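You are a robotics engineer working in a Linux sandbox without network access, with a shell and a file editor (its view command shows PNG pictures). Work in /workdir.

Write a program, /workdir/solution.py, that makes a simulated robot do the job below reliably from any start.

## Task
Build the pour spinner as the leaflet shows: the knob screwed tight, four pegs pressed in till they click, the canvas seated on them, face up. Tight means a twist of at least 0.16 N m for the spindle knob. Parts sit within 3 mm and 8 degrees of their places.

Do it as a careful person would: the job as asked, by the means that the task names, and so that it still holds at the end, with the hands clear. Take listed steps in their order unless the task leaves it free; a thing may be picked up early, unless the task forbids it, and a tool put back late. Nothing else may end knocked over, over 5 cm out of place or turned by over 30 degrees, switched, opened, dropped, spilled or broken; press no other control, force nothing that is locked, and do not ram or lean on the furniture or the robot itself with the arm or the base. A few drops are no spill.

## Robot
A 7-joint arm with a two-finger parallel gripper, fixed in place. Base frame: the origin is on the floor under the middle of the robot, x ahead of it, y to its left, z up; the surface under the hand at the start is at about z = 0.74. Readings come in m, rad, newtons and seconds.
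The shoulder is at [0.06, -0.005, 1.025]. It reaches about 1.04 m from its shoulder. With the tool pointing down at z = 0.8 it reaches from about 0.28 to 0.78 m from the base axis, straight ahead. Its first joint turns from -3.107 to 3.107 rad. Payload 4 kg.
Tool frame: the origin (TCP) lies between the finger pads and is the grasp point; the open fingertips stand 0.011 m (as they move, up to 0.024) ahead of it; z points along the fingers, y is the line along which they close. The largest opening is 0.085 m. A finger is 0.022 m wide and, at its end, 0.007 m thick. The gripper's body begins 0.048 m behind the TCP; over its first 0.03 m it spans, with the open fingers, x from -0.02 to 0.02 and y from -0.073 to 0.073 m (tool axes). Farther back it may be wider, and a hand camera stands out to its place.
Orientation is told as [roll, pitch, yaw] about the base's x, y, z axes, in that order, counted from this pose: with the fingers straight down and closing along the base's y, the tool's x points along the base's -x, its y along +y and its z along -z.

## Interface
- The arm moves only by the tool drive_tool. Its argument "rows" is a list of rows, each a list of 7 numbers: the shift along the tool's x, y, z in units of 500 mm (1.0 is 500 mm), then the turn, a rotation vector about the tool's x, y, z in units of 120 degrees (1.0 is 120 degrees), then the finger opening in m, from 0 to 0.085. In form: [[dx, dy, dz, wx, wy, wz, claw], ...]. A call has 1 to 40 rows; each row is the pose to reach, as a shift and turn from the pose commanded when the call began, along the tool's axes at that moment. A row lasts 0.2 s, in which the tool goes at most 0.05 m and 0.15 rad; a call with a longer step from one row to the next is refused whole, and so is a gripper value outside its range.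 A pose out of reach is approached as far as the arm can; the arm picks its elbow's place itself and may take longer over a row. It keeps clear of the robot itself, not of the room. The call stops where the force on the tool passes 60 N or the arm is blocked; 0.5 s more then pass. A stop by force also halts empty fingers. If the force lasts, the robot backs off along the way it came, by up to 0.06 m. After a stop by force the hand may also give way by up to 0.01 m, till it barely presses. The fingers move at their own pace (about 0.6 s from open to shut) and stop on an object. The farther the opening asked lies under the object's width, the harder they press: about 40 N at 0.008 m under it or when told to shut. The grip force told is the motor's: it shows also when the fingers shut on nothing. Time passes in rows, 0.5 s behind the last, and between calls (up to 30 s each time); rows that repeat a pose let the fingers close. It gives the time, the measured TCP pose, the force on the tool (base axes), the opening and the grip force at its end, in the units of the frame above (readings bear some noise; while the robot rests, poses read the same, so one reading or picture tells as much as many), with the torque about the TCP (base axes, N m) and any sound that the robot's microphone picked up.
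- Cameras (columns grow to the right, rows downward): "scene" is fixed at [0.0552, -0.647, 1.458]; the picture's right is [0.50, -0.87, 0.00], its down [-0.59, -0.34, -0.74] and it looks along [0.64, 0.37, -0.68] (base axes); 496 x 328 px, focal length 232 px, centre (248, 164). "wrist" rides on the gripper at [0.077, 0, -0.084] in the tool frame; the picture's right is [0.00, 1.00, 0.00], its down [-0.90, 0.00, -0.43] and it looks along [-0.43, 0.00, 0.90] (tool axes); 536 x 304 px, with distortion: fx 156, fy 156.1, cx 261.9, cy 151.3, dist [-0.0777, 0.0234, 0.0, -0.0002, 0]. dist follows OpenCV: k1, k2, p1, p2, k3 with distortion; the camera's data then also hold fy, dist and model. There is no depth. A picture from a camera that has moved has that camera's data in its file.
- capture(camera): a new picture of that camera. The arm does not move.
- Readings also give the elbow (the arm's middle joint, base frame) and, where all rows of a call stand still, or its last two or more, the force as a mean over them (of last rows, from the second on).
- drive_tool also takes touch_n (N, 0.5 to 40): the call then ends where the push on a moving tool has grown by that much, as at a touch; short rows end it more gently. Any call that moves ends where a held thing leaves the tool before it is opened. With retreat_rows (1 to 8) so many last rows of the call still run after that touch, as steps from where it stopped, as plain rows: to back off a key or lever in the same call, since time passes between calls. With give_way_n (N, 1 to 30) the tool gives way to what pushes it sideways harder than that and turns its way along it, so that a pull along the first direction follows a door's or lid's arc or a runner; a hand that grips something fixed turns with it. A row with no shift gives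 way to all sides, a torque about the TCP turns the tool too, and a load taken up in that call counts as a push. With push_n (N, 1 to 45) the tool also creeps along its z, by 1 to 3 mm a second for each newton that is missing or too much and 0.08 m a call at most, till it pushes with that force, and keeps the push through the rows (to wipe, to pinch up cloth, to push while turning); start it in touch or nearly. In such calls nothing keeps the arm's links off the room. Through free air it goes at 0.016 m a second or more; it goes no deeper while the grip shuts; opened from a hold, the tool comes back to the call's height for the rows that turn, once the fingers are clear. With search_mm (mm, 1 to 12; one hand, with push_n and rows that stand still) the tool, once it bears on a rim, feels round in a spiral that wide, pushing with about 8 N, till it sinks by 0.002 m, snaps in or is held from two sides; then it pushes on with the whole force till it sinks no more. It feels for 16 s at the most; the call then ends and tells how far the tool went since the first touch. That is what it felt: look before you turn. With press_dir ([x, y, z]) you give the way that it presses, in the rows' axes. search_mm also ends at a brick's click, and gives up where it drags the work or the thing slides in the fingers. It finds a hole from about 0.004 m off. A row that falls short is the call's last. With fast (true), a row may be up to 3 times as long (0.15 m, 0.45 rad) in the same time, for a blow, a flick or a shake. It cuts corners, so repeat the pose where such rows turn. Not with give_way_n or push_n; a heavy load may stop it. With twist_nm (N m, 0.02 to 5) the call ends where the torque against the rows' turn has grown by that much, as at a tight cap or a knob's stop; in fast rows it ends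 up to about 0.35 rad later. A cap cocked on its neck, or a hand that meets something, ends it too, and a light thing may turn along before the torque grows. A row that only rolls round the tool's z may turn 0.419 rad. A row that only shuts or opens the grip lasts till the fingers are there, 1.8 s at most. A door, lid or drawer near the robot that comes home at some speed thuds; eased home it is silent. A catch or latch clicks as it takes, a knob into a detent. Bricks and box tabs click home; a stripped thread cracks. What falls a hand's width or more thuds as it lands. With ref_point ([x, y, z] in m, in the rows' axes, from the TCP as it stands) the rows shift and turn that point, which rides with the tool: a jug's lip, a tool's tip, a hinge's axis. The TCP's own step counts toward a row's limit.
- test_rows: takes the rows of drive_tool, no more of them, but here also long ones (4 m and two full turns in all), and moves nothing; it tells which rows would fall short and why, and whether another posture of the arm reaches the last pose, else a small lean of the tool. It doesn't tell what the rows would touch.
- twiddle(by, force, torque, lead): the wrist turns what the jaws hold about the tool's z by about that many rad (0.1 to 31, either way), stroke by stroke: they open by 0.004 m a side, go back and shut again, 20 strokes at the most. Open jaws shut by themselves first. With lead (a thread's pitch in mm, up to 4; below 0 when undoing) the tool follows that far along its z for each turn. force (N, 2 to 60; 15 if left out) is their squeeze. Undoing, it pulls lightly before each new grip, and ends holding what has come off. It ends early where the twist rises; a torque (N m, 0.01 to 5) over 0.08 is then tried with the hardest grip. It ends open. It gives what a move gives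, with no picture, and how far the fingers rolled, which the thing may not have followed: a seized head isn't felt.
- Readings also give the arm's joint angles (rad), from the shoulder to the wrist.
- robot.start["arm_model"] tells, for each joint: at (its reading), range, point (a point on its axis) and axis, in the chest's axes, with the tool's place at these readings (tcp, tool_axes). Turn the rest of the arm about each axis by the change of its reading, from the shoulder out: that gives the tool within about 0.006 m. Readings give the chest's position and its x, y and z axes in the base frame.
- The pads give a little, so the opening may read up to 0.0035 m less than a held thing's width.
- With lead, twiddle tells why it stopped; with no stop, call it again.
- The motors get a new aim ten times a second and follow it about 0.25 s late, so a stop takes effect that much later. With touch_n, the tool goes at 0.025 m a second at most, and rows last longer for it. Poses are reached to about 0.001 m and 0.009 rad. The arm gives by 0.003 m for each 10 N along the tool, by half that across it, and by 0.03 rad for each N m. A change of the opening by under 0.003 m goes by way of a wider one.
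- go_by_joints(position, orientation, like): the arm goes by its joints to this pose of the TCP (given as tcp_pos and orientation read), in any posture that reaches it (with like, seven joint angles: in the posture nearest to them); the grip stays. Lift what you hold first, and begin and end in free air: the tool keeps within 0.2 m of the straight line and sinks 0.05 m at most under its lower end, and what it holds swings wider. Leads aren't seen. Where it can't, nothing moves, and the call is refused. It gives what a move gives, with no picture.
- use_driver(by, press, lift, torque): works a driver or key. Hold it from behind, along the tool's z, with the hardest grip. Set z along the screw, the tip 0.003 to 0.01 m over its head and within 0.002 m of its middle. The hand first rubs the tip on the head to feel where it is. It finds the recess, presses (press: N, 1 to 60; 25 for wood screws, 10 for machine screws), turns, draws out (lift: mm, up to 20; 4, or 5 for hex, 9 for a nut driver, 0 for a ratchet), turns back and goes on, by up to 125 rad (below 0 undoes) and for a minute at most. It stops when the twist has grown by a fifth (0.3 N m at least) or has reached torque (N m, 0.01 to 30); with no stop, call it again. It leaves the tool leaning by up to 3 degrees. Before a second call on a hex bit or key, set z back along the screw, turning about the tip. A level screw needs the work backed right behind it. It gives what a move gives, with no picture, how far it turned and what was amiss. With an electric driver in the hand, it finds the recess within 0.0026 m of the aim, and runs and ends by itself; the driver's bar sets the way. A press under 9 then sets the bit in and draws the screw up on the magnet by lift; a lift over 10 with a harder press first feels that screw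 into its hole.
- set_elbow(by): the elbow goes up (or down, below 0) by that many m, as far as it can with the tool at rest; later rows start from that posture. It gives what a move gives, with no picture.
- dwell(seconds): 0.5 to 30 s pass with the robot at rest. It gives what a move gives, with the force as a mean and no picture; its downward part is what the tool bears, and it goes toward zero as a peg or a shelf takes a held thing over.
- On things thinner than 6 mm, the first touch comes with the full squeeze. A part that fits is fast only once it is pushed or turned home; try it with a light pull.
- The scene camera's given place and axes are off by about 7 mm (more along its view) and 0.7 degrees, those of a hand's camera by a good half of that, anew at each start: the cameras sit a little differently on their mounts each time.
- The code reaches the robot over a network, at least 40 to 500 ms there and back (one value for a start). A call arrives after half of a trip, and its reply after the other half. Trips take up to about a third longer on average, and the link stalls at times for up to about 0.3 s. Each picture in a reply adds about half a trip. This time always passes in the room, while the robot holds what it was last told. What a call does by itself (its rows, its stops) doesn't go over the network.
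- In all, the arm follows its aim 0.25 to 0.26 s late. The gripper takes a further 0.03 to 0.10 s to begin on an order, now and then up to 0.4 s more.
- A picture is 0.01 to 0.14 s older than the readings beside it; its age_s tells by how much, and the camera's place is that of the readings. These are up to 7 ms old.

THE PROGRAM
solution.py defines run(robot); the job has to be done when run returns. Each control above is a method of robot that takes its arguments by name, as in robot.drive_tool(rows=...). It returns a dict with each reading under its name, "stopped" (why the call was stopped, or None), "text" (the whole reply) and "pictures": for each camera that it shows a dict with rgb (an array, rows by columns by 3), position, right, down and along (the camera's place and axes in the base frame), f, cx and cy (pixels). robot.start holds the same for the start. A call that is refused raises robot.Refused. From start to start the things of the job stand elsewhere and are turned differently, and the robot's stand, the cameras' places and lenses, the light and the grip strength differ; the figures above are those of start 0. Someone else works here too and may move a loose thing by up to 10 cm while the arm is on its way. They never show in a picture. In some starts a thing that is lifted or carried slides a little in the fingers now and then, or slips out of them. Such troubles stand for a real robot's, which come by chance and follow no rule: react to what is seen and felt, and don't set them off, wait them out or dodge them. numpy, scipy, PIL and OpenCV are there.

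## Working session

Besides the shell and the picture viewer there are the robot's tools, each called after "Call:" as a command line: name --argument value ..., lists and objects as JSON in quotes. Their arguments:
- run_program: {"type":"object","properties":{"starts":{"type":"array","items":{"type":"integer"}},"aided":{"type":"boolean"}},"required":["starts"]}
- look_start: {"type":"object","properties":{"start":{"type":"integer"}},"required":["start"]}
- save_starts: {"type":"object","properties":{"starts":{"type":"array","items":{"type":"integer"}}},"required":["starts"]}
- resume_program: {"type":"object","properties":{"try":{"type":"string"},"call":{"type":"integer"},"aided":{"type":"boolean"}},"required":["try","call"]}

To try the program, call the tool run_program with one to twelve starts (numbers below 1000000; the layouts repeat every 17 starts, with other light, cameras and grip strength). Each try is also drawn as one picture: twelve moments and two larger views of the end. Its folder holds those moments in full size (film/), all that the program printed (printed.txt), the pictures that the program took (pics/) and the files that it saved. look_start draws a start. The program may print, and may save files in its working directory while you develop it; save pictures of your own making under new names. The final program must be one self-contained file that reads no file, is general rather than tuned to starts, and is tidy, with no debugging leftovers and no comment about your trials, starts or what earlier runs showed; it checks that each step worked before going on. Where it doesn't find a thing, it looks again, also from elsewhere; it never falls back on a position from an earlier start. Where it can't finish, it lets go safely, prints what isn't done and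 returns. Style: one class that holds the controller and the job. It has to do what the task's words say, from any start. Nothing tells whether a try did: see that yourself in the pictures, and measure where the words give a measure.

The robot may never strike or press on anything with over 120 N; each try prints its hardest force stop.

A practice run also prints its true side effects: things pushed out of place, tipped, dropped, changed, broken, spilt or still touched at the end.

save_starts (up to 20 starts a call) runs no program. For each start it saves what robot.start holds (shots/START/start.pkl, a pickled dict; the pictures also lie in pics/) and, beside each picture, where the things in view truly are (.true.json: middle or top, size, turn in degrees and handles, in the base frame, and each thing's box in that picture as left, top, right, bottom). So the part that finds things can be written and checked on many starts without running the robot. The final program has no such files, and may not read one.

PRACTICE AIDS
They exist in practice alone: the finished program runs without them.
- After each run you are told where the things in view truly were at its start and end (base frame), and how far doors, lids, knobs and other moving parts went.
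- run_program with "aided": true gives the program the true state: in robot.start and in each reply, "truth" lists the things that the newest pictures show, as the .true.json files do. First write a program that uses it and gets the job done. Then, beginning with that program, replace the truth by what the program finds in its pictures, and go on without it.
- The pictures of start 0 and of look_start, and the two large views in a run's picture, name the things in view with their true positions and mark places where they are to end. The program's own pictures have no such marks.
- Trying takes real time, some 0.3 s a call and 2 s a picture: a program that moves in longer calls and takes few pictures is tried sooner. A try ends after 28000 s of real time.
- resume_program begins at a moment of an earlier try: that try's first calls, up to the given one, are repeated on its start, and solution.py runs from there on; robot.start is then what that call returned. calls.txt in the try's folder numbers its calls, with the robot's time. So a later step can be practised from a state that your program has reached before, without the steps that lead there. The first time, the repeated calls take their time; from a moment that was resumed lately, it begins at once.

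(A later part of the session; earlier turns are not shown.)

```bash
cd /workdir; cat src/e_find.py; sed -n 262,275p src/h_job.py
```

```text
# ---------------------------------------------------------------- finding things

def row_of(xs, ys, z):
    return np.array([[x, y, z] for x in xs for y in ys])


def lying(position, yaw):
    """A peg on its side, its middle over `position` and its nub toward `yaw`."""
    axes = turn(yaw * UP) @ turn([0, np.radians(83.7), 0])
    return frame(position + 0.007 * UP - 0.0275 * heading(yaw), axes)


def peg_profile():
    half = [(0, 0.0038), (0.009, 0.0038), (0.009, 0.008), (0.036, 0.008), (0.045, 0.012),
            (0.045, 0.0048), (0.055, 0.0036)]
    path = [(z - 0.0275, r, 0.01) for z, r in half + [(z, -r) for z, r in half[::-1]] + half[:1]]
    return shape(lines=list(pairs(path)), pitch=0.0015)


def look_of(name, level, face, tint, least, yaws=(0.0,), drawn=None, pose=upright, beside=None):
    """How a thing shows: the height of its clearest edges, spots on its top and their tint,
    the least score that counts, the turns to try, and spots beside it that are darker."""
    return Record(name=name, level=level, face=face, tint=tint, least=least, yaws=yaws,
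                  drawn=drawn or SHAPES[name], pose=pose, beside=beside)


HALF_TURN = np.arange(45) * np.pi / 45
ARM_FACE = row_of((-0.06, -0.04, -0.02, 0.02, 0.04, 0.06), (-0.004, 0.004), 0.014)
PEG_AXIS = np.outer((0.014, 0.02, 0.026, 0.032, 0.038), UP)
LOOKS = {
    "bearing": look_of("bearing", 0.011, ring_of(0.0117, 0.011), "red", 0.38),
    "hub": look_of("hub", 0.014, ring_of(0.017, 0.014), "black", 0.45),
    "blue arm": look_of("blue arm", 0.014, ARM_FACE, "blue", 0.5, HALF_TURN),
    "orange arm": look_of("orange arm", 0.014, ARM_FACE, "orange", 0.5, HALF_TURN),
    "collar": look_of("collar", 0.010, ring_of(0.009, 0.010), "brass", 0.42),
    "knob": look_of("knob", 0.012, ring_of(0.009, 0.0175), "black", 0.48),
    "peg": look_of("peg", 0.045, ring_of(0.0085, 0.045), "white", 0.38),
    "lying peg": look_of("peg", 0.010, PEG_AXIS, "white", 0.28, np.arange(30) * np.pi / 15, peg_profile(),
                         lying, np.r_[PEG_AXIS[:4] + (0, 0.013, 0), PEG_AXIS[:4] - (0, 0.013, 0)]),
    "canvas": look_of("canvas", 0.016, row_of((-0.05, 0, 0.05), (-0.05, 0, 0.05), 0.016), "white", 0.55,
                      HALF_TURN[:23]),
    "rack": look_of("rack", 0.016, row_of((-0.09, -0.05, 0, 0.05, 0.09), (-0.008, 0.008), 0.016), "wood", 0.45,
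                    HALF_TURN),
}


ARM_HOLES = row_of((-PEG_RADIUS, PEG_RADIUS), (0,), 0.014), 1
HOLES = {"blue arm": ARM_HOLES, "orange arm": ARM_HOLES, "knob": (np.zeros((1, 3)), -1)}
HOLE_CONTRAST = 0.28
# How a peg rests on the tray's rim: its middle's radius and height, its nub's bearing from outward, its tilt.
LEANING = ((0.112, 0.031, 0, 0.8), (0.106, 0.028, np.pi, 1.97), (0.112, 0.030, np.pi, 2.23),
           (0.150, 0.021, 0, 2.25), (0.145, 0.023, np.pi, 0.7))


def peg_look(pose):
    return LOOKS["peg" if tilt_of(pose) < 1 else "lying peg"]


def above(value, low, high):
    return np.clip((value - low) / (high - low), 0, 1)


def tint_match(colour, tint):
    """How well colours (as multiples of the bare table's) fit a tint, from 0 to 1."""
    r, g, b = np.moveaxis(np.log(np.maximum(colour, 0) + 0.04), -1, 0)
    vivid = np.maximum(np.maximum(r, g), b) - np.minimum(np.minimum(r, g), b)
    if tint == "red":
        return above(r - g, 0.08, 0.3) * above(g - b, 0.7, 0.35)
    if tint == "black":
        return above(g, -0.25, -0.65) * above(vivid, 0.7, 0.4)
    if tint == "blue":
        return above(b - r, 0.35, 0.7) * above(g - r, 0.1, 0.3)
    if tint == "orange":
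        return above(r - g, 0.2, 0.42) * above(r - b, 0.45, 0.8)
    if tint == "brass":
        return above(g - b, 0.15, 0.45) * above(r - g, 0.65, 0.4) * above(r - g, -0.15, 0)
    if tint == "wood":
        return above(r - b, 0.15, 0.35) * above(r - g, 0.5, 0.3)
    if tint == "vivid":
        return above(vivid, 0.7, 1.1)
    return above(vivid, 0.45, 0.25) * above(g, -1.3, -0.7)


def colours_at(views, points):
    pixels = [project(view, points) for view in views]
    return np.vstack([sample(view.rgb, p)[sample(view.clear, p) > 0.99] for view, p in zip(views, pixels)])


def face_tint(views, look, pose, grey):
    """How well the thing's top has its colour in the pictures that show it."""
    colours = colours_at(views, carry(pose, look.face))
    if len(colours) < 3:
        return 0.0
    tint = float(tint_match(colours / grey, look.tint).mean())
    if look.beside is not None:
        beside = colours_at(views, carry(pose, look.beside))
        tint *= above(np.log((colours.mean() + 9) / (beside.mean() + 9)), 0.02, 0.15) if len(beside) else 0
    return tint


def nearest_views(views, point, count):
    """The pictures that show a point from nearest."""
    showing = [view for view in views if sample(view.clear, project(view, point[None]))[0] > 0.99]
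    return sorted(showing, key=lambda view: length(view.eye - point))[:count]


def mean_over(level, image, points):
    """For every place on a level, the image's mean at these points around it."""
    spots = np.round(points[:, :2] / level.cell).astype(int)
    half = np.abs(spots).max()
    padded = cv2.copyMakeBorder(image, half, half, half, half, cv2.BORDER_REPLICATE)
    return sum(padded[i:i + image.shape[0], j:j + image.shape[1]] for i, j in spots + half) / len(spots)


def likely_places(views, look, area, floor, grey, count, allowed, cell=0.002):
    """The (score, pose) places within an area at which edges and colour suggest a thing lying on a floor."""
    level = overhead(views, area, floor + look.level, cell)
    tinted = tint_match(level.colour / grey, look.tint).astype(np.float32)
    light = np.log(level.colour[..., 1] + 9)
    best, best_yaw = np.zeros(tinted.shape), np.zeros(tinted.shape)
    for yaw in look.yaws:
        pose = look.pose(np.zeros(3), yaw)
        colour = mean_over(level, tinted, carry(pose, look.face))
        if look.beside is not None:
            colour *= above(mean_over(level, light, carry(pose, look.face))
                            - mean_over(level, light, carry(pose, look.beside)), 0.02, 0.15)
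        score = match(level, look.drawn, look.level, yaw) * (0.15 + 0.85 * colour)
        best_yaw[score > best] = yaw
        best = np.maximum(best, score)
    best *= allowed(level.grid)
    return [(best[spot], look.pose(np.array([*level.grid[spot][:2], floor]), best_yaw[spot]))
            for spot in peaks(best, count, 8, 0.12)]


def candidates(views, look, area, floor, grey, count, allowed):
    """Things of one look that lie flat on a floor within an area, fitted and rated."""
    body, found = SHAPES[look.name], []
    for likely, start in likely_places(views, look, area, floor, grey, count, allowed):
        showing = nearest_views(views, carry(start, body.middle), 5) or views
        result = fit(showing, body, start, (0.003, 0.003, 0, 0, 0, 0.1 * (len(look.yaws) > 1)), reaches=(2.5, 2, 1.5))
        score = np.sqrt(result.support * likely * face_tint(showing, look, result.pose, grey))
        found.append(Record(body=body, look=look, pose=result.pose, floor=floor, score=score))
    return [thing for thing in found if thing.score > look.least]


def any_tint(views, look, pose, grey):
    """How well a thing that lies anyhow has its colour, on whichever side each picture shows."""
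    sides = [Record(tint=look.tint, beside=None, face=look.face * (1, 1, 0) + share * SHAPES[look.name].middle)
             for share in (0, 1, 2)]
    tints = [max(face_tint([view], side, pose, grey) for side in sides) for view in views]
    return float(np.mean(sorted(tints)[len(tints) // 3:]))


def right_way_up(views, name, pose, last):
    """The pose or its overturned twin, as the holes in one face tell; a part set on edge still faces as it did."""
    twins = sorted((pose, overturned(SHAPES[name], pose)), key=tilt_of)

    def shows_holes(twin):
        holes, facing = HOLES[name]
        contrasts = []
        for view, hole in product(views, holes):
            inside, beside = (colours_at([view], carry(twin, hole + ring_of(r, 0))) for r in (0.0015, 0.0075))
            if facing * twin[:3, 2] @ unit(view.eye - carry(twin, hole)) > 0.4 and len(inside) and len(beside):
                contrasts.append(np.log((np.median(beside.sum(1)) + 9) / (inside.sum(1).mean() + 9)))
        return (np.mean(contrasts) - HOLE_CONTRAST if contrasts else 0.0) + 0.5 * twin[:2, 2] @ last[:2, 2]

    return max(twins, key=shows_holes) if name in HOLES else twins[0]


def best_fits(views, body, starts, others, reaches, flat=False):
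    """The fits from several starts, the best first; a flat one keeps its height and stays level."""
    spin = 0.0045 / body.size
    slack = (0.003, 0.003, 0, 0, 0, spin) if flat else (0.003, 0.003, 0.006, spin, spin, spin)
    return sorted((fit(views, body, pose, slack, others, reaches, body.middle) for pose in starts),
                  key=lambda result: -result.support)


def tumbled(views, look, start, floor, grey, others, last):
    """A thing near a start that may lie flat on the floor, tilted, on its edge or upside down, fitted and rated."""
    body = SHAPES[look.name]
    middle, yaw = carry(start, body.middle), bearing_of(start[:3, 0])
    views = nearest_views(views, middle, 4) or views
    tilted = [turned(start, tilt * heading(yaw + k * np.pi / 4), middle)
              for tilt in (0.2, 0.45, 0.9, np.pi / 2) for k in range(8)]
    rough = best_fits(views, body, [start] + tilted, others, (5, 3, 2))
    free = best_fits(views, body, [result.pose for result in rough[:4]], others, (3, 2, 1.5, 1.5))[0]
    level = upright([*carry(free.pose, body.middle)[:2], floor], bearing_of(free.pose[:3, 0]))
    flat = best_fits(views, body, [level, overturned(body, level)], others, (4, 3, 2, 1.5, 1.5), flat=True)[0]
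    best = flat if flat.support > free.support - 0.06 else free
    pose = right_way_up(views, look.name, best.pose, last)
    score = 0.6 * np.sqrt(best.support * any_tint(views, look, pose, grey) * above(best.seen, 0, 120))
    lowest = np.vstack(pieces_of(body, pose))[:, 2].min()
    return Record(body=body, look=look, pose=pose, floor=max(TABLE, lowest), score=score)


def leaning_pegs(views, tray, grey, others):
    """The pegs that may lean on the tray's rim, from inside or outside and with either end, fitted and rated."""
    body, rough, found = SHAPES["peg"], [], []
    on_rim = [upright((radius, 0, height), way + skew) @ frame(axes=turn([0, tilt, 0])) @ frame(-body.middle)
              for (radius, height, way, tilt), skew in product(LEANING, (0, -0.5, 0.5))]
    for sector in (upright(tray, bearing) for bearing in np.radians(range(0, 360, 3))):
        near = nearest_views(views, carry(sector, (TRAY_RADIUS, 0, TRAY_RIM)), 3)
        fits = best_fits(near, body, [sector @ pose for pose in on_rim], (), (3, 2))
        rough += [(result, near) for result in fits if result.seen > 100]
    for result, near in sorted(rough, key=lambda entry: -entry[0].support)[:12]:
        result = best_fits(near, body, [result.pose], others, (3, 2, 2, 1.5, 1.5))[0]
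        score = result.support * np.sqrt(face_tint(near, LOOKS["lying peg"], result.pose, grey))
        found.append(Record(body=body, look=peg_look(result.pose), pose=result.pose, floor=TABLE + TRAY_FLOOR,
                            score=score))
    return [peg for peg in found if peg.score > 0.48]


def find_tray(views, area):
    level = overhead(views, area, TABLE + TRAY_RIM, 0.005)
    for spot in peaks(match(level, SHAPES["tray"], TRAY_RIM), 1, 1, 0.55):
        start = upright([*level.grid[spot][:2], TABLE])
        return fit(views, SHAPES["tray"], start, (0.01, 0.01, 0, 0, 0, 0)).pose
    return None


def find_leaflet(views, tray):
    """The leaflet that leans behind the tray, found by its long lower edge."""
    x, y = tray[:2]
    level = overhead(views, (x + TRAY_RADIUS, x + 0.34, y - 0.45, y + 0.45), TABLE + 0.004, 0.003)
    foot = shape(lines=[((0, -0.21, 0), (0, 0.21, 0))], pitch=0.003)
    found = []
    for yaw in np.arange(-0.2, 0.21, 0.0125):
        score = match(level, foot, 0, yaw)
        found += [(score[spot], yaw, level.grid[spot]) for spot in peaks(score, 1, 1, 0.25)]
    fits = []
    for _, yaw, middle in sorted(found, key=lambda entry: -entry[0])[:2]:
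        for aside in np.arange(-0.03, 0.031, 0.01):
            start = upright(middle, yaw) @ frame((0, aside, 0), turn([0, LEAFLET_LEAN - np.pi / 2, 0]))
            fits.append(fit(nearest_views(views, middle, 4) or views, SHAPES["leaflet"],
                            start @ frame((0.1565, 0, -0.004)), (0.01, 0.01, 0, 0, 0, 0.03), reaches=(4, 3, 2)))
    return max(fits, key=lambda result: result.support).pose if fits else None


def find_bottles(views, area, grey):
    """The paint bottles: vivid patches wider than any part, each standing at its patch's near end."""
    level = overhead(views, area, TABLE + 0.01, 0.004)
    vivid = ((tint_match(level.colour / grey, "vivid") > 0.5) & (level.cover > 0.1)).astype(np.uint8)
    wide = cv2.erode(vivid, cv2.getStructuringElement(cv2.MORPH_ELLIPSE, (9, 9)), borderValue=0)
    count, labels = cv2.connectedComponents(wide)
    feet = [min(level.grid[labels == label], key=lambda p: length(p[:2])) for label in range(1, count)]
    return [upright([*foot[:2] + 0.01 * unit(foot[:2]), TABLE]) for foot in feet]


    def peg_places(self, name, peg, reluctance):
        """The (cost, pose) places on the table for a peg: upright or, with some reluctance, lying again
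        but turned so that a slanting grip can then stand it up."""
        spots = self.free_spots(peg)
        places = [(cost, upright(spot, yaw)) for cost, spot, yaw in spots]
        if peg.look is LOOKS["lying peg"]:
            for cost, spot, yaw in spots:
                slanting = frame(spot + 0.025 * UP, hand(yaw, -0.6, yaw))
                cost += min(strain(self.shoulder, slanting), 4) + 4 * (self.room(slanting, 0.032, (name,)) < 0.005)
                places.append((cost + reluctance, lying(spot, yaw)))
        return places

    def put_down(self):
```

```bash
cd /workdir; cat src/f_plan.py; cat /tmp/t6.py; cat dev/mk dev/ed.py; cat dev/dbg.py dev/stress.py
```

```text
# ---------------------------------------------------------------- reach, room and grips

UPPER_ARM, FOREARM, WRIST_TO_TCP = 0.4208, 0.3143, 0.3095
LEAST_STRETCH, FULL_STRETCH = 0.28, 0.730
GROOVE = 0.007
CORNER_DEPTH = 0.021  # any deeper, the lower finger would meet the peg under that corner


@lru_cache(maxsize=None)
def hand_cloud(width):
    """Points on the hand (tool frame): the pads, and all the rest with camera and wrist."""
    tip = tip_ahead(width)
    pad = np.array([[x, width / 2 + y, tip - z] for x in np.linspace(-0.011, 0.011, 5)
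                    for y in (0, 0.0035, 0.007) for z in (0, 0.005, 0.01, 0.016, 0.023, 0.03, 0.037)])
    camera = corners((0.035, -0.03, -0.125), (0.097, 0.03, -0.075))
    rest = [(piece[i] + piece[j]) / 2 for piece in hand_pieces(width)[1:4] + [camera * (1, 1, 1)]
            for i in range(len(piece)) for j in range(i % 2, i + 1, 2)]
    rest += [point for z, radius in ((-0.075, 0.038), (-0.11, 0.042), (-0.15, 0.046), (-0.2, 0.048),
                                     (-0.26, 0.05), (-0.31, 0.06)) for point in ring_of(radius, z)]
    rest = np.unique(np.round(np.r_[rest, np.array(rest) * (1, -1, 1)] / 0.003), axis=0) * 0.003
    return np.r_[pad, pad * (1, -1, 1)], rest


def posture(shoulder, tool):
    """With the elbow up: the stretch from shoulder to wrist, the wrist's bend and the hand's roll."""
    span = tool[:3, 3] - WRIST_TO_TCP * tool[:3, 2] - shoulder
    stretch, along = length(span), unit(span)
    across = unit(np.cross(UP, along))
    cosine = np.clip((UPPER_ARM ** 2 + stretch ** 2 - FOREARM ** 2) / (2 * UPPER_ARM * stretch), -1, 1)
    forearm = unit(span - UPPER_ARM * (cosine * along + np.sqrt(1 - cosine ** 2) * np.cross(along, across)))
    hinge = unit(np.cross(forearm, tool[:3, 2]))
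    hinge = hinge if hinge @ across > -0.5 else -hinge
    roll = np.arctan2(np.cross(hinge, tool[:3, 1]) @ tool[:3, 2], -hinge @ tool[:3, 1])
    return stretch, float(np.arccos(np.clip(forearm @ tool[:3, 2], -1, 1))), float(roll)


def strain(shoulder, tool):
    """How awkward a pose is for the arm: 0 at ease, infinite out of reach."""
    stretch, bend, roll = posture(shoulder, tool)
    if not LEAST_STRETCH - 0.02 < stretch < FULL_STRETCH or bend > 2.0 or abs(roll) > 2.6:
        return np.inf
    return float(above(stretch, 0.70, 0.74) + above(stretch, 0.34, 0.24) + 2 * above(bend, 0.35, 0)
                 + above(bend, 1.8, 2.1) + 0.06 * roll ** 2 + above(abs(roll), 2.0, 2.6))


def between(start, goal, share, long_way=False):
    """The pose part of the way from start to goal, with lean and twist blended apart."""
    leans = [swing(-UP, pose[:3, 2]) for pose in (start, goal)]
    first, last = (bearing_of(turn(-lean) @ pose[:3, 0]) for lean, pose in zip(leans, (start, goal)))
    twist = wrap(last - first)
    twist -= 2 * np.pi * np.sign(twist) * long_way
    return frame(start[:3, 3] + share * (goal - start)[:3, 3],
                 turn(leans[0] + share * (leans[1] - leans[0])) @ hand(first + share * twist))


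def steps(start, goal, pace=0.045, long_way=False):
    """Poses from start to goal, each within one row of the one before."""
    probes = [between(start, goal, share, long_way) for share in np.linspace(0, 1, 9)]
    angle = 8 * max(length(rotvec_of(inverse(a) @ b)) for a, b in pairs(probes))
    count = int(max(length((goal - start)[:3, 3]) / pace, angle / 0.135)) + 1
    return [between(start, goal, (k + 1) / count, long_way) for k in range(count)]


def joined(poses):
    """The steps from the first pose through all the others."""
    return [pose for a, b in pairs(poses) if np.abs(a - b).max() > 1e-4 for pose in steps(a, b)]


def backed(tool, by):
    return shifted(tool, -by * tool[:3, 2])


def grip_at(point, axes, on_pad, width, spare, floor, cost):
    """A grip that has `point` at a spot on the pads (across, from the tip), clear of the floor."""
    tool = frame(point - axes @ (on_pad[0], 0, tip_ahead(width) - on_pad[1]), axes)
    tips = [(x, way * (w / 2 + y), tip_ahead(w)) for x in (-0.011, 0.011) for way in (-1, 1)
            for y in (0, 0.007) for w in (width, width + 2 * spare)]
    rise = max(0.0, floor + 0.0015 - carry(tool, tips)[:, 2].min())
    tool = shifted(tool, rise * UP)
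    return Record(entry=tool, tool=tool, width=width, opening=width + 2 * spare, askew=abs(axes[2, 1]) > 0.05,
                  carried=np.eye(4), cost=cost + 120 * max(0.0, 0.008 - spare))


def squared(thing, in_hand):
    """A thing's pose in the hand once the closing pads have lined it up and centred it."""
    middle = thing.body.middle
    long_axis = in_hand[:3, 2 if thing.look.name == "peg" else 0]
    if len(thing.look.yaws) > 1 and abs(long_axis[1]) < 0.7:
        in_hand = turned(in_hand, swing(long_axis, unit(long_axis * (1, 0, 1))), carry(in_hand, middle))
    return shifted(in_hand, (0, -carry(in_hand, middle)[1], 0))


def corner_grip(canvas, slant, side, slope, tipping):
    """A pinch on the canvas's corner at (-x, +y), from a bearing `slant` right of its x axis.

    Low over the table the hand enters at a `slope`; its lower finger then tips the canvas up about
    the far edge of its rest (or, crosswise, about its own) until it lies parallel with the pads. `carried`
    is that motion, in which the canvas also slides a little: away from a flat finger, down a steep one.
    """
    ahead, across, edge = heading(-slant), side * heading(-slant - np.pi / 2), np.array([1.0, 0, 0])
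    tip = np.array([-0.075, 0.075, 0.008]) + CORNER_DEPTH * heading(-np.pi / 4)
    level = frame(tip - tip_ahead(0.016) * ahead, np.array([across, np.cross(ahead, across), ahead]).T)
    opening = (0.016 + 0.023 * np.sin(slope)) / np.cos(slope) + (0.009 if slope else 0.014)
    under = (opening - 0.016) / 2 - (0.004 if slope else 0.007)
    entry = shifted(level, under * UP + (tip_ahead(0.016) - tip_ahead(opening)) * ahead)
    entry = turned(entry, slope * edge, np.array([0, 0.075, 0]))
    crosswise = slope > 0 and abs(bearing_of(canvas[:3, 0])) > np.pi / 4
    tipped = canvas @ turned(np.eye(4), tipping * edge, np.array([0, -0.075 if crosswise else -0.03, 0]))
    pushed = frame(np.interp(np.degrees(slope), (0, 25, 35, 45), (0.001, 0.003, 0.002, -0.004)) * ahead)
    return Record(entry=canvas @ entry, tool=tipped @ level, width=0.013, opening=opening, askew=False,
                  carried=tipped @ pushed @ inverse(canvas),
                  cost=5 * tipping + slope + 2 * abs(slant - np.pi / 4) + 4 * crosswise)


def across(closing, lean):
    """Tool axes that close along a direction, with the fingers down and then leant about it."""
    down = unit(closing[2] * closing - UP)
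    return turn(lean * closing) @ np.array([np.cross(closing, down), closing, down]).T


def off_upright(part, cosine):
    """The angle by which a part is off upright; one that has no holes to show is alike on both faces."""
    return np.arccos(np.clip(cosine if part.look.name in HOLES else abs(cosine), -1, 1))


def righting_grips(part):
    """The ways to take a part that lies anyhow; those that can best turn it upright cost least."""
    axes, middle = part.pose[:3, :3], middle_of(part)
    if part.body.walls:
        sides = [(heading(angle), diameter(part.body)) for angle in np.arange(24) * np.pi / 12]
        spots = [(0, on_pad) for on_pad in (0, -0.005, 0.005)]
    else:
        sides = [(way * np.eye(3)[axis], width) for axis, width in ((1, 0.022), (2, 0.014)) for way in (1, -1)]
        spots = [(way * offset, 0) for offset in (0.028, 0.05, 0.075) for way in (1, -1)]
    for (side, width), (offset, on_pad), lean, spare in product(sides, spots, np.radians(range(-40, 61, 10)),
                                                                (0.009, 0.004)):
        closing, along = axes @ side, offset * axes[:, 0]
        if abs(closing[2]) < 0.75:
            tool = across(closing, lean)
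            cost = (2 * off_upright(part, -tool[:, 2] @ axes[:, 2]) + 4 * abs(closing[2])
                    + 15 * along @ tool[:, 2] + 8 * abs(offset) + 100 * abs(on_pad))
            yield grip_at(middle + along, tool, (on_pad - 0.006 * np.sin(lean), 0.007), width, spare, part.floor, cost)


def settling_poses(held):
    """The (cost, pose) poses on a floor's origin in which to let go of a part, so that it settles upright,
    or else comes to lie where it is easier to take again."""
    part, opening, options = held.thing, round(held.width + 0.012, 3), []
    pads, rest = hand_cloud(opening)
    fore = np.vstack([pads, *pieces_of(part.body, held.pose)])
    for lean, roll in product(np.radians(range(-60, 61, 5)), (0, -0.45, 0.45, -0.85, 0.85)):
        axes = turn([roll, 0, 0]) @ hand(0, lean)
        middle = axes @ carry(held.pose, part.body.middle)
        tool = frame(-np.array([*middle[:2], (fore @ axes[2]).min()]), axes)
        tilt, height = off_upright(part, (tool @ held.pose)[2, 2]), middle[2] + tool[2, 3]
        if carry(tool, rest)[:, 2].min() > 0.006:
            options.append(((4 * tilt if tilt < 1.65 else 12 - tilt) + 10 * height + abs(roll), tool @ held.pose))
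    return sorted(options, key=lambda option: option[0])[:10]


def grips_for(thing):
    """The ways to take a thing that suit its shape, each with a cost; not yet checked for room."""
    name, pose, floor = thing.look.name, thing.pose, thing.floor
    leans, twists = np.radians([0, 8, 16, 24, 32, 40, -8, -16, -24]), np.arange(24) * np.pi / 12
    if name == "canvas":
        turns = [pose @ upright((0, 0, 0), k * np.pi / 2) for k in range(4)]
        raised = [corner for corner in turns if carry(corner, (-0.075, 0.075, 0))[2] > TABLE + 0.02]
        for slant, side in product(np.radians([30, 38, 45, 52, 60]), (1, -1)):
            for corner in raised:
                yield corner_grip(corner, slant, side, 0, 0)
                for slope, tipping in product(np.radians([25, 30, 35, 45]), np.radians([12, 16, 20, 24, 28])):
                    yield corner_grip(corner, slant, side, slope, tipping)
    elif name.endswith("arm"):
        for way, spare in product((0, np.pi), (0.008, 0.004)):
            twist = bearing_of(pose[:3, 0]) + way
            for offset, lean, roll in product((0.028, 0.045, -0.028, -0.045), leans, (0, -0.2, 0.2)):
                axes = turn(roll * heading(twist)) @ hand(twist, lean, twist)
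                point = pose[:3, 3] - (offset + 0.012 * np.sign(offset) * abs(lean)) * heading(twist)
                yield grip_at(point, axes, (0, 0), 0.022, spare, floor,
                              1.5 * abs(lean) + 15 * abs(roll) + 0.7 * (offset < 0) + 0.8 * (abs(offset) > 0.03))
    elif thing.look is LOOKS["lying peg"]:
        for way, lean, roll, spare in product((0, np.pi), np.radians(range(-40, 61, 10)), (0, -0.25, 0.25),
                                              (0.008, 0.005)):
            twist = bearing_of(pose[:3, 2]) + way
            axes = turn(roll * heading(twist)) @ hand(twist, lean, twist)
            toward_pin = -axes[:, 2] @ pose[:3, 2]
            point = carry(pose, (0.023 if toward_pin > 0.3 else 0.018) * UP) - 0.008 * UP
            yield grip_at(point, axes, (-0.011 * np.clip(3 * lean, -1, 1), 0), 0.016, spare, floor,
                          5 * abs(roll) + abs(toward_pin - 0.6) + 6 * above(toward_pin, 0.75, 0.95))
    elif name == "peg":
        for twist, lean, spare in product(twists, np.r_[leans, 0.84, 0.96], (0.008, 0.004)):
            grip = grip_at(FLANGE * UP, hand(twist, lean, twist), (np.clip(-0.028 * lean, -0.009, 0.009), 0), 0.009,
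                           spare, FLANGE - 0.0007, 1.5 * abs(lean))
            grip.entry = grip.tool = pose @ grip.tool
            grip.askew = abs(lean) > 0.45
            yield grip
    else:
        width = diameter(thing.body)
        for twist, lean, spare in product(twists, leans, (0.009, 0.004)):
            yield grip_at(pose[:3, 3], hand(twist, lean, twist), (-0.011 * np.sin(lean), 0), width, spare, floor,
                          1.5 * abs(lean))


def drags_for(thing):
    """The ways to bear on a round part or a lying peg, each with the bearings in which it then follows the
    fingers. A peg rolls away unless it is drawn along its axis or sits in the groove between the fingertips."""
    is_peg, yaw = thing.look.name == "peg", bearing_of(thing.pose[:3, 2])
    if is_peg:
        backs = [carry(thing.pose, along * UP) + 0.007 * UP for along in (0.022, 0.014, 0.03)]
    else:
        backs = [carry(thing.pose, thing.body.middle + 0.6 * point * (1, 1, 0)) + thing.body.middle
                 for point in (np.zeros(3), *ring_of(diameter(thing.body) / 2, 0)[::2])]
    for back, skew, lean, roll in product(backs, np.arange(8) * np.pi / 4, np.radians(range(-30, 61, 15)),
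                                          (0, -0.3, 0.3)):
        twist, in_groove = yaw + skew, is_peg and abs(np.sin(skew)) < 0.1
        axes = turn(roll * heading(twist)) @ hand(twist, lean, twist)
        for aside in (0, -0.002, 0.002) if in_groove else (0,):
            cost = abs(lean) + 4 * abs(roll) + 200 * abs(aside) + 50 * length(back - backs[0]) + 1 - in_groove
            drag = grip_at(back + aside * heading(yaw + np.pi / 2), axes, (-0.011 * np.clip(5 * lean, -1, 1), 0),
                           GROOVE * in_groove, 0, back[2] - 0.002, cost)
            drag.bearings = yaw + np.arange(0, 12, 6 if is_peg and not in_groove else 1) * np.pi / 6
            yield drag
exec(open('/workdir/dev/lib.py').read())
import re
log=open('runs/037_start167/log.txt').read()
for m in list(re.finditer(r'== search peg 3(.*?)spot peg 3',log,re.S))[::2]:
    ks=[int(k) for k in re.findall(r'look v(\d+)',m[1])]
    L=[look_at('037_start167',k) for k in ks]; vs=[l[0] for l in L]; st=pickle.load(open(f'runs/037_start167/v{ks[-1]+1:03d}.pkl','rb'))
    b=builder(st); t=b.things.pop('peg 3',None)
    if t is None: continue
    b.handled={'peg 3'}; out=[]
    for v in vs: v.known=[(th.body,th.pose) for n,th in b.things.items() if n in (*b.done,*PEGS)]
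    for h in (0,0.005,0.009):
        b.floors=lambda n:[(ARM_TOP-h,a) for a in ARMS]
        r=b.spot('peg 3',vs,around(t.pose,0.22)); out.append(r and round(r[0].score,2))
    r=fit(vs,t.body,t.pose,(0.003,0.003,0.006,0.08,0.08,0),b.built(),about=FLANGE*UP)
    print(ks,[float(o or 0) for o in out],'free z %.1f tilt %.0f sup %.2f'%(1e3*(r.pose[2,3]-TABLE),np.degrees(tilt_of(r.pose)),r.support))
#!/bin/bash
# mk [clean] : builds solution.py
cd /workdir; cat src/[a-y]_*.py > solution.py; [ "$1" = clean ] || cat dev/dbg.py $1 >> solution.py; python -m py_compile solution.py; wc -l solution.py
def sub(f,a,b,n=1):
    s=open('/workdir/src/'+f).read(); assert s.count(a)==n,(f,a,s.count(a)); open('/workdir/src/'+f,'w').write(s.replace(a,b))
def between_(f,a,b,new):
    s=open('/workdir/src/'+f).read(); i=s.index(a); j=s.index(b,i); open('/workdir/src/'+f,'w').write(s[:i]+new+s[j:])

# ======== debugging wrapper (development only) ========
import pickle, builtins, time, traceback, functools
np.set_printoptions(precision=4, suppress=True, linewidth=220)
_log = open('log.txt', 'w')
def LOG(*a): builtins.print(*a, file=_log, flush=True)
def print(*a): LOG('PRINT', *a); builtins.print(*a)
_N = {'ball bearing':'bearing','hub disc':'hub','brass collar':'collar','blue spinner arm':'blue arm','orange spinner arm':'orange arm','spindle knob':'knob','canvas peg':'peg','square canvas':'canvas','peg rack':'rack','canvas rest':'rest','spinner base':'tray'}
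class Rec:
    def __init__(s, r): s.r = r; s.start = r.start; s.Refused = r.Refused; s.n = 0; s.canvas = False; s.pics = 0; s.truth = r.start.get('truth'); s.f = open('calls.pkl', 'wb'); pickle.dump(r.start, s.f)
    def __getattr__(s, k):
        def f(**kw):
            s.n += 1
            try: rep = getattr(s.r, k)(**kw)
            except s.Refused as e: LOG('REFUSED', k, e); raise
            pickle.dump((k, kw, rep), s.f); s.f.flush()
            if k == 'capture': s.truth = rep.get('truth'); s.pics += 1
            else:
                odd = {a: b for a, b in rep.items() if not a.startswith('stopped') and a not in ('mean force','tcp_pos','orientation','ft_force','moment','grip_width','gripper_force','stops so far','time_s','text','pictures','truth','joint angles','elbow','chest position','chest axes',"joints allow a turn about the tool's z of")}
                LOG(f'    #{s.n}', k[:5], len(kw.get('rows', ())), {a: b for a, b in kw.items() if a != 'rows'} or '', rep.get('tcp_pos'), 'F', rep.get('ft_force'), rep.get('moment') if 'touch_n' in kw or s.canvas else '', 'w', rep.get('grip_width'), 't', rep.get('time_s'), (rep.get('stopped') or '')[:70], odd or '')
            return rep
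        return f
def true_of(b, name, pose):
    kind = 'peg' if name.startswith('peg') else name
    h = SHAPES[kind].points[:, 2].max() if kind != 'tray' else 0.09
    c = carry(pose, h / 2 * UP)
    L = [t for t in b.robot.truth or [] if _N.get(t['name']) == kind]
    if not L: return f'{name} at {c.round(4)} tilt {np.degrees(tilt_of(pose)):.1f}'
    t = min(L, key=lambda t: length(np.array(t['centre']) - c)); e = (c - np.array(t['centre']) - 0.0005 * UP) * 1000
    y = f" yawerr {np.degrees(wrap(bearing_of(pose[:3,0])-np.radians(t['yaw']),np.pi/2)):.1f}" if kind.endswith('arm') or kind == 'canvas' else ''
    return f"{name} true {t['centre']} err {e.round(1)} tilt {np.degrees(tilt_of(pose)):.1f}/{t['tilt']}{y}"
_fit = fit; _last = [None]
def fit(*a, **k): r = _fit(*a, **k); _last[0] = r; return r
def sup(): return f'sup {_last[0].support:.2f}/{_last[0].seen:.0f}'
def hook(name, after=None, before=None):
    if not hasattr(SpinnerBuilder, name): return
    f = getattr(SpinnerBuilder, name)
    def g(s, *a, **k):
        if before: LOG(before(s, *a))
        t0 = time.process_time(); r = f(s, *a, **k); dt = time.process_time() - t0
        if after: LOG(after(s, r, *a), f'[{dt:.0f}s]' if dt > 3 else '')
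        return r
    setattr(SpinnerBuilder, name, g)
def _look(s, r):
    pickle.dump(dict(things={k: v.pose for k, v in s.things.items()}, held=s.held and (s.held.name, s.held.pose), truth=s.robot.truth, grey=s.grey, mount=s.mount, tool=s.tool, width=s.width, call=s.robot.n, done=list(s.done)), open(f'v{s.robot.pics:03d}.pkl', 'wb'))
    return f'  look v{s.robot.pics} #{s.robot.n}' + (' ' + true_of(s, 'canvas', s.tool @ s.held.pose) if s.held and s.held.name == 'canvas' else '')
hook('look', _look)
hook('survey', lambda s, r: 'SURVEY mount ' + str((s.mount[:3, 3] * 1000).round(1)) + '\n' + '\n'.join(f'  {k} {t.pose[:3,3].round(3)} {getattr(t,"score",0):.2f}' for k, t in s.things.items()))
hook('confirm', lambda s, r, n, v: f'  confirm {r} {sup()} ' + true_of(s, n, s.things[n].pose))
hook('check_in_hand', lambda s, r, v: f'  in hand {sup()} {(s.held.pose[:3,3]*1000).round(1)} ' + true_of(s, s.held.name, s.tool @ s.held.pose), lambda s, v: f'  prior         {(s.held.pose[:3,3]*1000).round(1)} ' + true_of(s, s.held.name, s.tool @ s.held.pose))
hook('find_spindle', lambda s, r, v: f'  spindle {sup()} {r[:2]} ' + true_of(s, 'tray', s.things['tray'].pose))
hook('find_rotor', lambda s, r, v: f'  rotor {r} {sup()} yaw {np.degrees(bearing_of(s.things["blue arm"].pose[:3,0])):.1f} ' + true_of(s, 'blue arm', s.things['blue arm'].pose))
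hook('height_on_spindle', lambda s, r, n, v: f'  height {r and round(r*1000,1)} ' + true_of(s, n, s.things[n].pose))
hook('choose_grip', lambda s, r, n, *a: f'  grip {n} NONE' if r[0] is None else f'  grip {n} direct {r[1]} cost {r[0].cost:.2f} lean {np.degrees(tilt_of(-r[0].tool)):.0f} open {r[0].opening:.3f} posture {np.round(posture(s.shoulder,r[0].tool),2)}')
hook('spot', lambda s, r, n, *a: f'  spot {n} {[(t.pose[:3,3].round(3),round(t.score,2),round(tilt_of(t.pose),1)) for t in r]}')
hook('spot_fallen', lambda s, r, n, *a: f'  fallen {n} ' + (f'S {r[0].score:.2f} floor {r[0].floor-TABLE:.3f} ' + true_of(s, n, r[0].pose) if r else 'NONE'))
hook('let_go', lambda s, r, p: f'  let go tilt {np.degrees(tilt_of(p)):.0f}')
hook('touch', lambda s, r, *a: f'  touch {r}' + (f' z {(s.tool@s.held.pose)[2,3]-TABLE:.4f}' if s.held else ''))
hook('measure_canvas', lambda s, r: f'  seated {r[1]} off {((s.things["canvas"].pose-s.things["tray"].pose)[:3,3]*1000-105*UP).round(1)} ' + true_of(s, 'canvas', s.things['canvas'].pose))
hook('feel_in', lambda s, r, *a: f'  feel {r} clicks {s.clicks}' + (f' z {s.held_pose()[2,3]-TABLE:.4f}' if s.held else ''))
hook('twist_knob', lambda s, r, *a: f'  twist {r}')
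hook('grasp', lambda s, r, *a: f'  grasp {r} w {s.width}')
for _n in ('make_room', 'turn_rotor', 'drag', 'nudge_canvas', 'inspect_rotor', 'stack', 'press_peg', 'search', 'put_down', 'by_joints', 'lay_canvas'): hook(_n, None, lambda s, *a, n=_n: f'== {n} {a[0] if a and isinstance(a[0],str) else ""} #{s.robot.n}')
_lc = SpinnerBuilder.lay_canvas
def lay_canvas(s, n): s.robot.canvas = True; return _lc(s, n)
SpinnerBuilder.lay_canvas = lay_canvas
def run(robot):
    b = SpinnerBuilder(Rec(robot))
    try: b.build()
    except Exception: LOG(traceback.format_exc()); raise
    LOG('END', b.done, 'cpu', time.process_time())

_pick = SpinnerBuilder.pick; _dropped = set()
def pick(s, name, places, rise):
    _pick(s, name, places, rise)
    if name in DROP and name not in _dropped:
        _dropped.add(name); rng = np.random.default_rng(int(abs(s.tool[0, 3]) * 1e6) % 99991)
        seat = s.place_for(places(), rise); over = shifted(seat, rise * UP) @ inverse(s.held.pose)
        if name in PEGS: goal = shifted(over, rng.uniform(0.02, 0.06) * unit((s.aim - over)[:3, 3] * (1, 1, 0)))
        else: goal = between(shifted(s.aim, (over[2, 3] - s.aim[2, 3]) * UP), over, rng.uniform(0.4, 0.95))
        s.fly(goal); LOG('DROP', name, s.held_pose()[:3, 3] - s.things['tray'].pose[:3, 3])
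        s.set_claw(s.held.width + (0.05 if name == 'canvas' else 0.004))
        if name == 'canvas': s.move(s.within_reach(backed(s.aim, 0.06)))
        s.drive([s.aim] * 2); s.set_claw(0); s.check_hold()
SpinnerBuilder.pick = pick
```

```bash
cd /workdir; grep -n "press_peg peg 3" runs/037_start167/log.txt | head; n=$(grep -n "press_peg peg 3" runs/037_start167/log.txt | head -1 | cut -d: -f1); sed -n "$n,+75p" runs/037_start167/log.txt | cut -c1-250
```

```text
389:== press_peg peg 3 #227
417:== press_peg peg 3 #244
769:== press_peg peg 3 #446
1020:== press_peg peg 3 #584
1297:== press_peg peg 3 #748
== press_peg peg 3 #227
  grip peg 3 direct True cost 0.21 lean 8 open 0.025 posture [0.67 1.07 0.16] 
    #228 drive 10  [0.4785, -0.5539, 0.8714] F [-0.1, 0.3, -0.2]  w 0.0256 t 565.5  
  look v44 #229 
  confirm True sup 0.70/124 peg 3 true [0.485, -0.561, 0.767] err [-1.   1.2  0.5] tilt 0.0/0 
    #230 drive 1  [0.4824, -0.5573, 0.8374] F [0.1, 1.1, -0.8]  w 0.0256 t 566.8  
    #231 drive 1  [0.4816, -0.5584, 0.8373] F [0.3, 0.6, -0.3]  w 0.0256 t 567.7  
    #232 drive 1  [0.4817, -0.5582, 0.8371] F [-0.6, 0.1, 0.1]  w 0.0256 t 568.5  
    #233 drive 13 {'touch_n': 4} [0.4848, -0.5607, 0.8121] F [1.2, 0.2, -0.6] [0.03, -0.01, 0.02] w 0.0256 t 571.8  
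  touch False 
    #234 drive 1  [0.4849, -0.5602, 0.8135] F [0.1, 0.3, 1.1]  w 0.0256 t 572.7  
    #235 drive 1  [0.485, -0.5601, 0.8124] F [0.0, -0.3, -0.2]  w 0.0095 t 573.8  
    #236 drive 3  [0.4849, -0.5602, 0.8531] F [-0.3, 0.7, -0.3]  w 0.0095 t 575.0  
  grasp True w 0.0095 
    #237 drive 9  [0.6923, -0.3198, 0.8889] F [-0.9, -1.0, -0.5]  w 0.0092 t 577.6  
  look v45 #238 
  prior         [-10.9   0.2  71.1] peg 3 true [0.693, -0.319, 0.843] err [-1.7 -0.3  1. ] tilt 0.6/0
  in hand sup 0.70/67 [-11.3   0.1  71.8] peg 3 true [0.693, -0.319, 0.843] err [-1.7 -0.2  0.2] tilt 0.7/0 
  spindle sup 0.74/523 [ 0.6202 -0.3194] tray true [0.621, -0.32, 0.785] err [-0.8  0.6  0. ] tilt 0.0/0 
  rotor True sup 0.73/331 yaw -88.4 blue arm true [0.621, -0.32, 0.802] err [-0.7  0.6 -0.1] tilt 1.0/0 yawerr 0.6 
    #239 drive 1  [0.6935, -0.3179, 0.8861] F [0.8, 0.4, -0.1]  w 0.0092 t 579.0  
    #240 drive 1  [0.6933, -0.318, 0.8853] F [0.1, 0.8, 0.2]  w 0.0092 t 579.8  
    #241 drive 1  [0.6939, -0.3178, 0.8863] F [0.5, 1.2, 0.2]  w 0.0092 t 580.7  
    #242 drive 1  [0.6938, -0.3186, 0.886] F [-0.6, 0.3, -0.7]  w 0.0092 t 581.6  
    #243 drive 8 {'touch_n': 2} [0.6937, -0.3186, 0.8803] F [-0.2, 0.3, 0.7] [0.0, -0.02, 0.0] w 0.0092 t 583.3 stopped in row 5: the force on the tool changed by as much as was aske 
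  touch True z 0.0671 
    #244 drive 2 {'push_n': 15, 'press_dir': [-0.14182670916408266, 0.007697815259755351, 0.9898615702248034], 'search_mm': 3} [0.6914, -0.319, 0.8768] F [-0.8, 0.8, 1.6]  w 0.0 t 593.7 stopped in row 2: it sank and bears again, or is held from two s
PRINT the peg 3 slipped out of the fingers; trying again
== press_peg peg 3 #244
== search peg 3 #244
    #245 drive 4  [0.6381, -0.2915, 0.931] F [-0.1, 0.7, -0.4]  w 0.0852 t 595.2  
  look v46 #246 
  spindle sup 0.59/837 [ 0.6203 -0.3189] tray true [0.621, -0.32, 0.785] err [-0.7  1.1  0. ] tilt 0.0/0 
  rotor True sup 0.76/602 yaw -87.7 blue arm true [0.621, -0.32, 0.802] err [-1.   1.1  0.2] tilt 1.2/0 yawerr 0.3 
    #247 drive 10  [0.6409, -0.3229, 0.9366] F [0.5, 0.7, -0.4]  w 0.0852 t 598.3  
  look v47 #248 
  spindle sup 0.57/840 [ 0.6203 -0.3193] tray true [0.621, -0.32, 0.785] err [-0.7  0.7  0. ] tilt 0.0/0 
  rotor True sup 0.68/678 yaw -87.6 blue arm true [0.621, -0.32, 0.802] err [-0.9  0.8  0.2] tilt 0.6/0 yawerr 0.4 
  spot peg 3 [(array([ 0.693, -0.311,  0.804]), np.float64(0.73), 0.0)] 
  grip peg 3 direct True cost 0.21 lean 8 open 0.025 posture [ 0.68  1.22 -0.07] 
    #249 drive 10  [0.6869, -0.3076, 0.9362] F [0.3, 0.2, 0.5]  w 0.0244 t 603.2  
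  look v48 #250 
  confirm True sup 0.69/124 peg 3 true [0.693, -0.314, 0.828] err [0.5 1.6 3.5] tilt 0.0/6 
    #251 drive 1  [0.6907, -0.3114, 0.9016] F [-0.4, -0.6, 0.5]  w 0.0244 t 605.1  
    #252 drive 1  [0.6909, -0.3098, 0.9001] F [-0.2, -0.7, 0.7]  w 0.0244 t 606.8  
    #253 drive 1  [0.6907, -0.3112, 0.9003] F [0.4, 0.3, 0.3]  w 0.0244 t 607.6  
    #254 drive 13 {'touch_n': 4} [0.6939, -0.3126, 0.8766] F [0.0, 0.3, -0.3] [-0.01, 0.0, -0.05] w 0.0244 t 610.9  
  touch False 
    #255 drive 1  [0.6939, -0.3126, 0.8759] F [-0.1, 0.2, 0.1]  w 0.0244 t 611.8  
    #256 drive 1  [0.6939, -0.3128, 0.8767] F [0.7, -0.3, 1.8]  w 0.0001 t 613.0  
    #257 drive 1  [0.6938, -0.3126, 0.8754] F [-0.2, -0.1, 0.1]  w 0.0247 t 614.1  
    #258 drive 1  [0.6938, -0.3127, 0.8764] F [-0.1, 0.2, -0.8]  w 0.0247 t 615.0  
    #259 drive 3  [0.6872, -0.309, 0.9257] F [1.0, -0.1, 0.8]  w 0.0247 t 616.4  
  grasp False w 0.0247 
  grip peg 3 direct True cost 0.21 lean 8 open 0.025 posture [ 0.68  1.22 -0.07] 
    #260 drive 2  [0.6865, -0.3087, 0.9363] F [0.5, 0.2, 0.2]  w 0.0247 t 617.8  
  look v49 #261 
  confirm False sup 0.23/124 peg 3 true [0.691, -0.318, 0.828] err [2.5 5.6 3.5] tilt 0.0/4 
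== search peg 3 #261
    #262 drive 3  [0.6402, -0.2863, 0.9331] F [0.2, -0.5, 0.2]  w 0.0855 t 619.4  
  look v50 #263 
  spindle sup 0.57/838 [ 0.6205 -0.3191] tray true [0.621, -0.32, 0.785] err [-0.5  0.9  0. ] tilt 0.0/0 
  rotor True sup 0.77/589 yaw -88.4 blue arm true [0.621, -0.32, 0.802] err [-0.9  1.1  0.2] tilt 0.5/0 yawerr -0.4 
    #264 drive 10  [0.643, -0.3176, 0.9365] F [-0.1, 0.2, -0.5]  w 0.0855 t 622.5  
  look v51 #265 
  spindle sup 0.57/839 [ 0.6204 -0.3191] tray true [0.621, -0.32, 0.785] err [-0.6  0.9  0. ] tilt 0.0/0 
  rotor True sup 0.70/666 yaw -88.2 blue arm true [0.621, -0.32, 0.802] err [-1.   1.1  0.2] tilt 0.2/0 yawerr -0.2 
  spot peg 3 [(array([ 0.69 , -0.317,  0.804]), np.float64(0.61), 0.0)] 
  grip peg 3 direct True cost 0.21 lean 8 open 0.025 posture [ 0.68  1.21 -0.06] 
    #266 drive 10  [0.683, -0.3127, 0.9353] F [-0.1, -0.4, -0.2]  w 0.0241 t 627.5  
  look v52 #267 
  confirm True sup 0.67/124 peg 3 true [0.691, -0.318, 0.828] err [-1.1 -0.4  3.5] tilt 0.0/4 
    #268 drive 1  [0.6876, -0.3178, 0.9027] F [-0.1, -0.2, 1.4]  w 0.0241 t 628.6  
    #269 drive 1  [0.6874, -0.3163, 0.8999] F [-0.2, 0.2, 0.3]  w 0.0241 t 629.5  
    #270 drive 1  [0.6873, -0.3164, 0.9001] F [0.1, 0.4, -0.2]  w 0.0241 t 630.4  
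    #271 drive 1  [0.687, -0.3174, 0.901] F [0.4, 0.6, 0.3]  w 0.0241 t 631.3  
```

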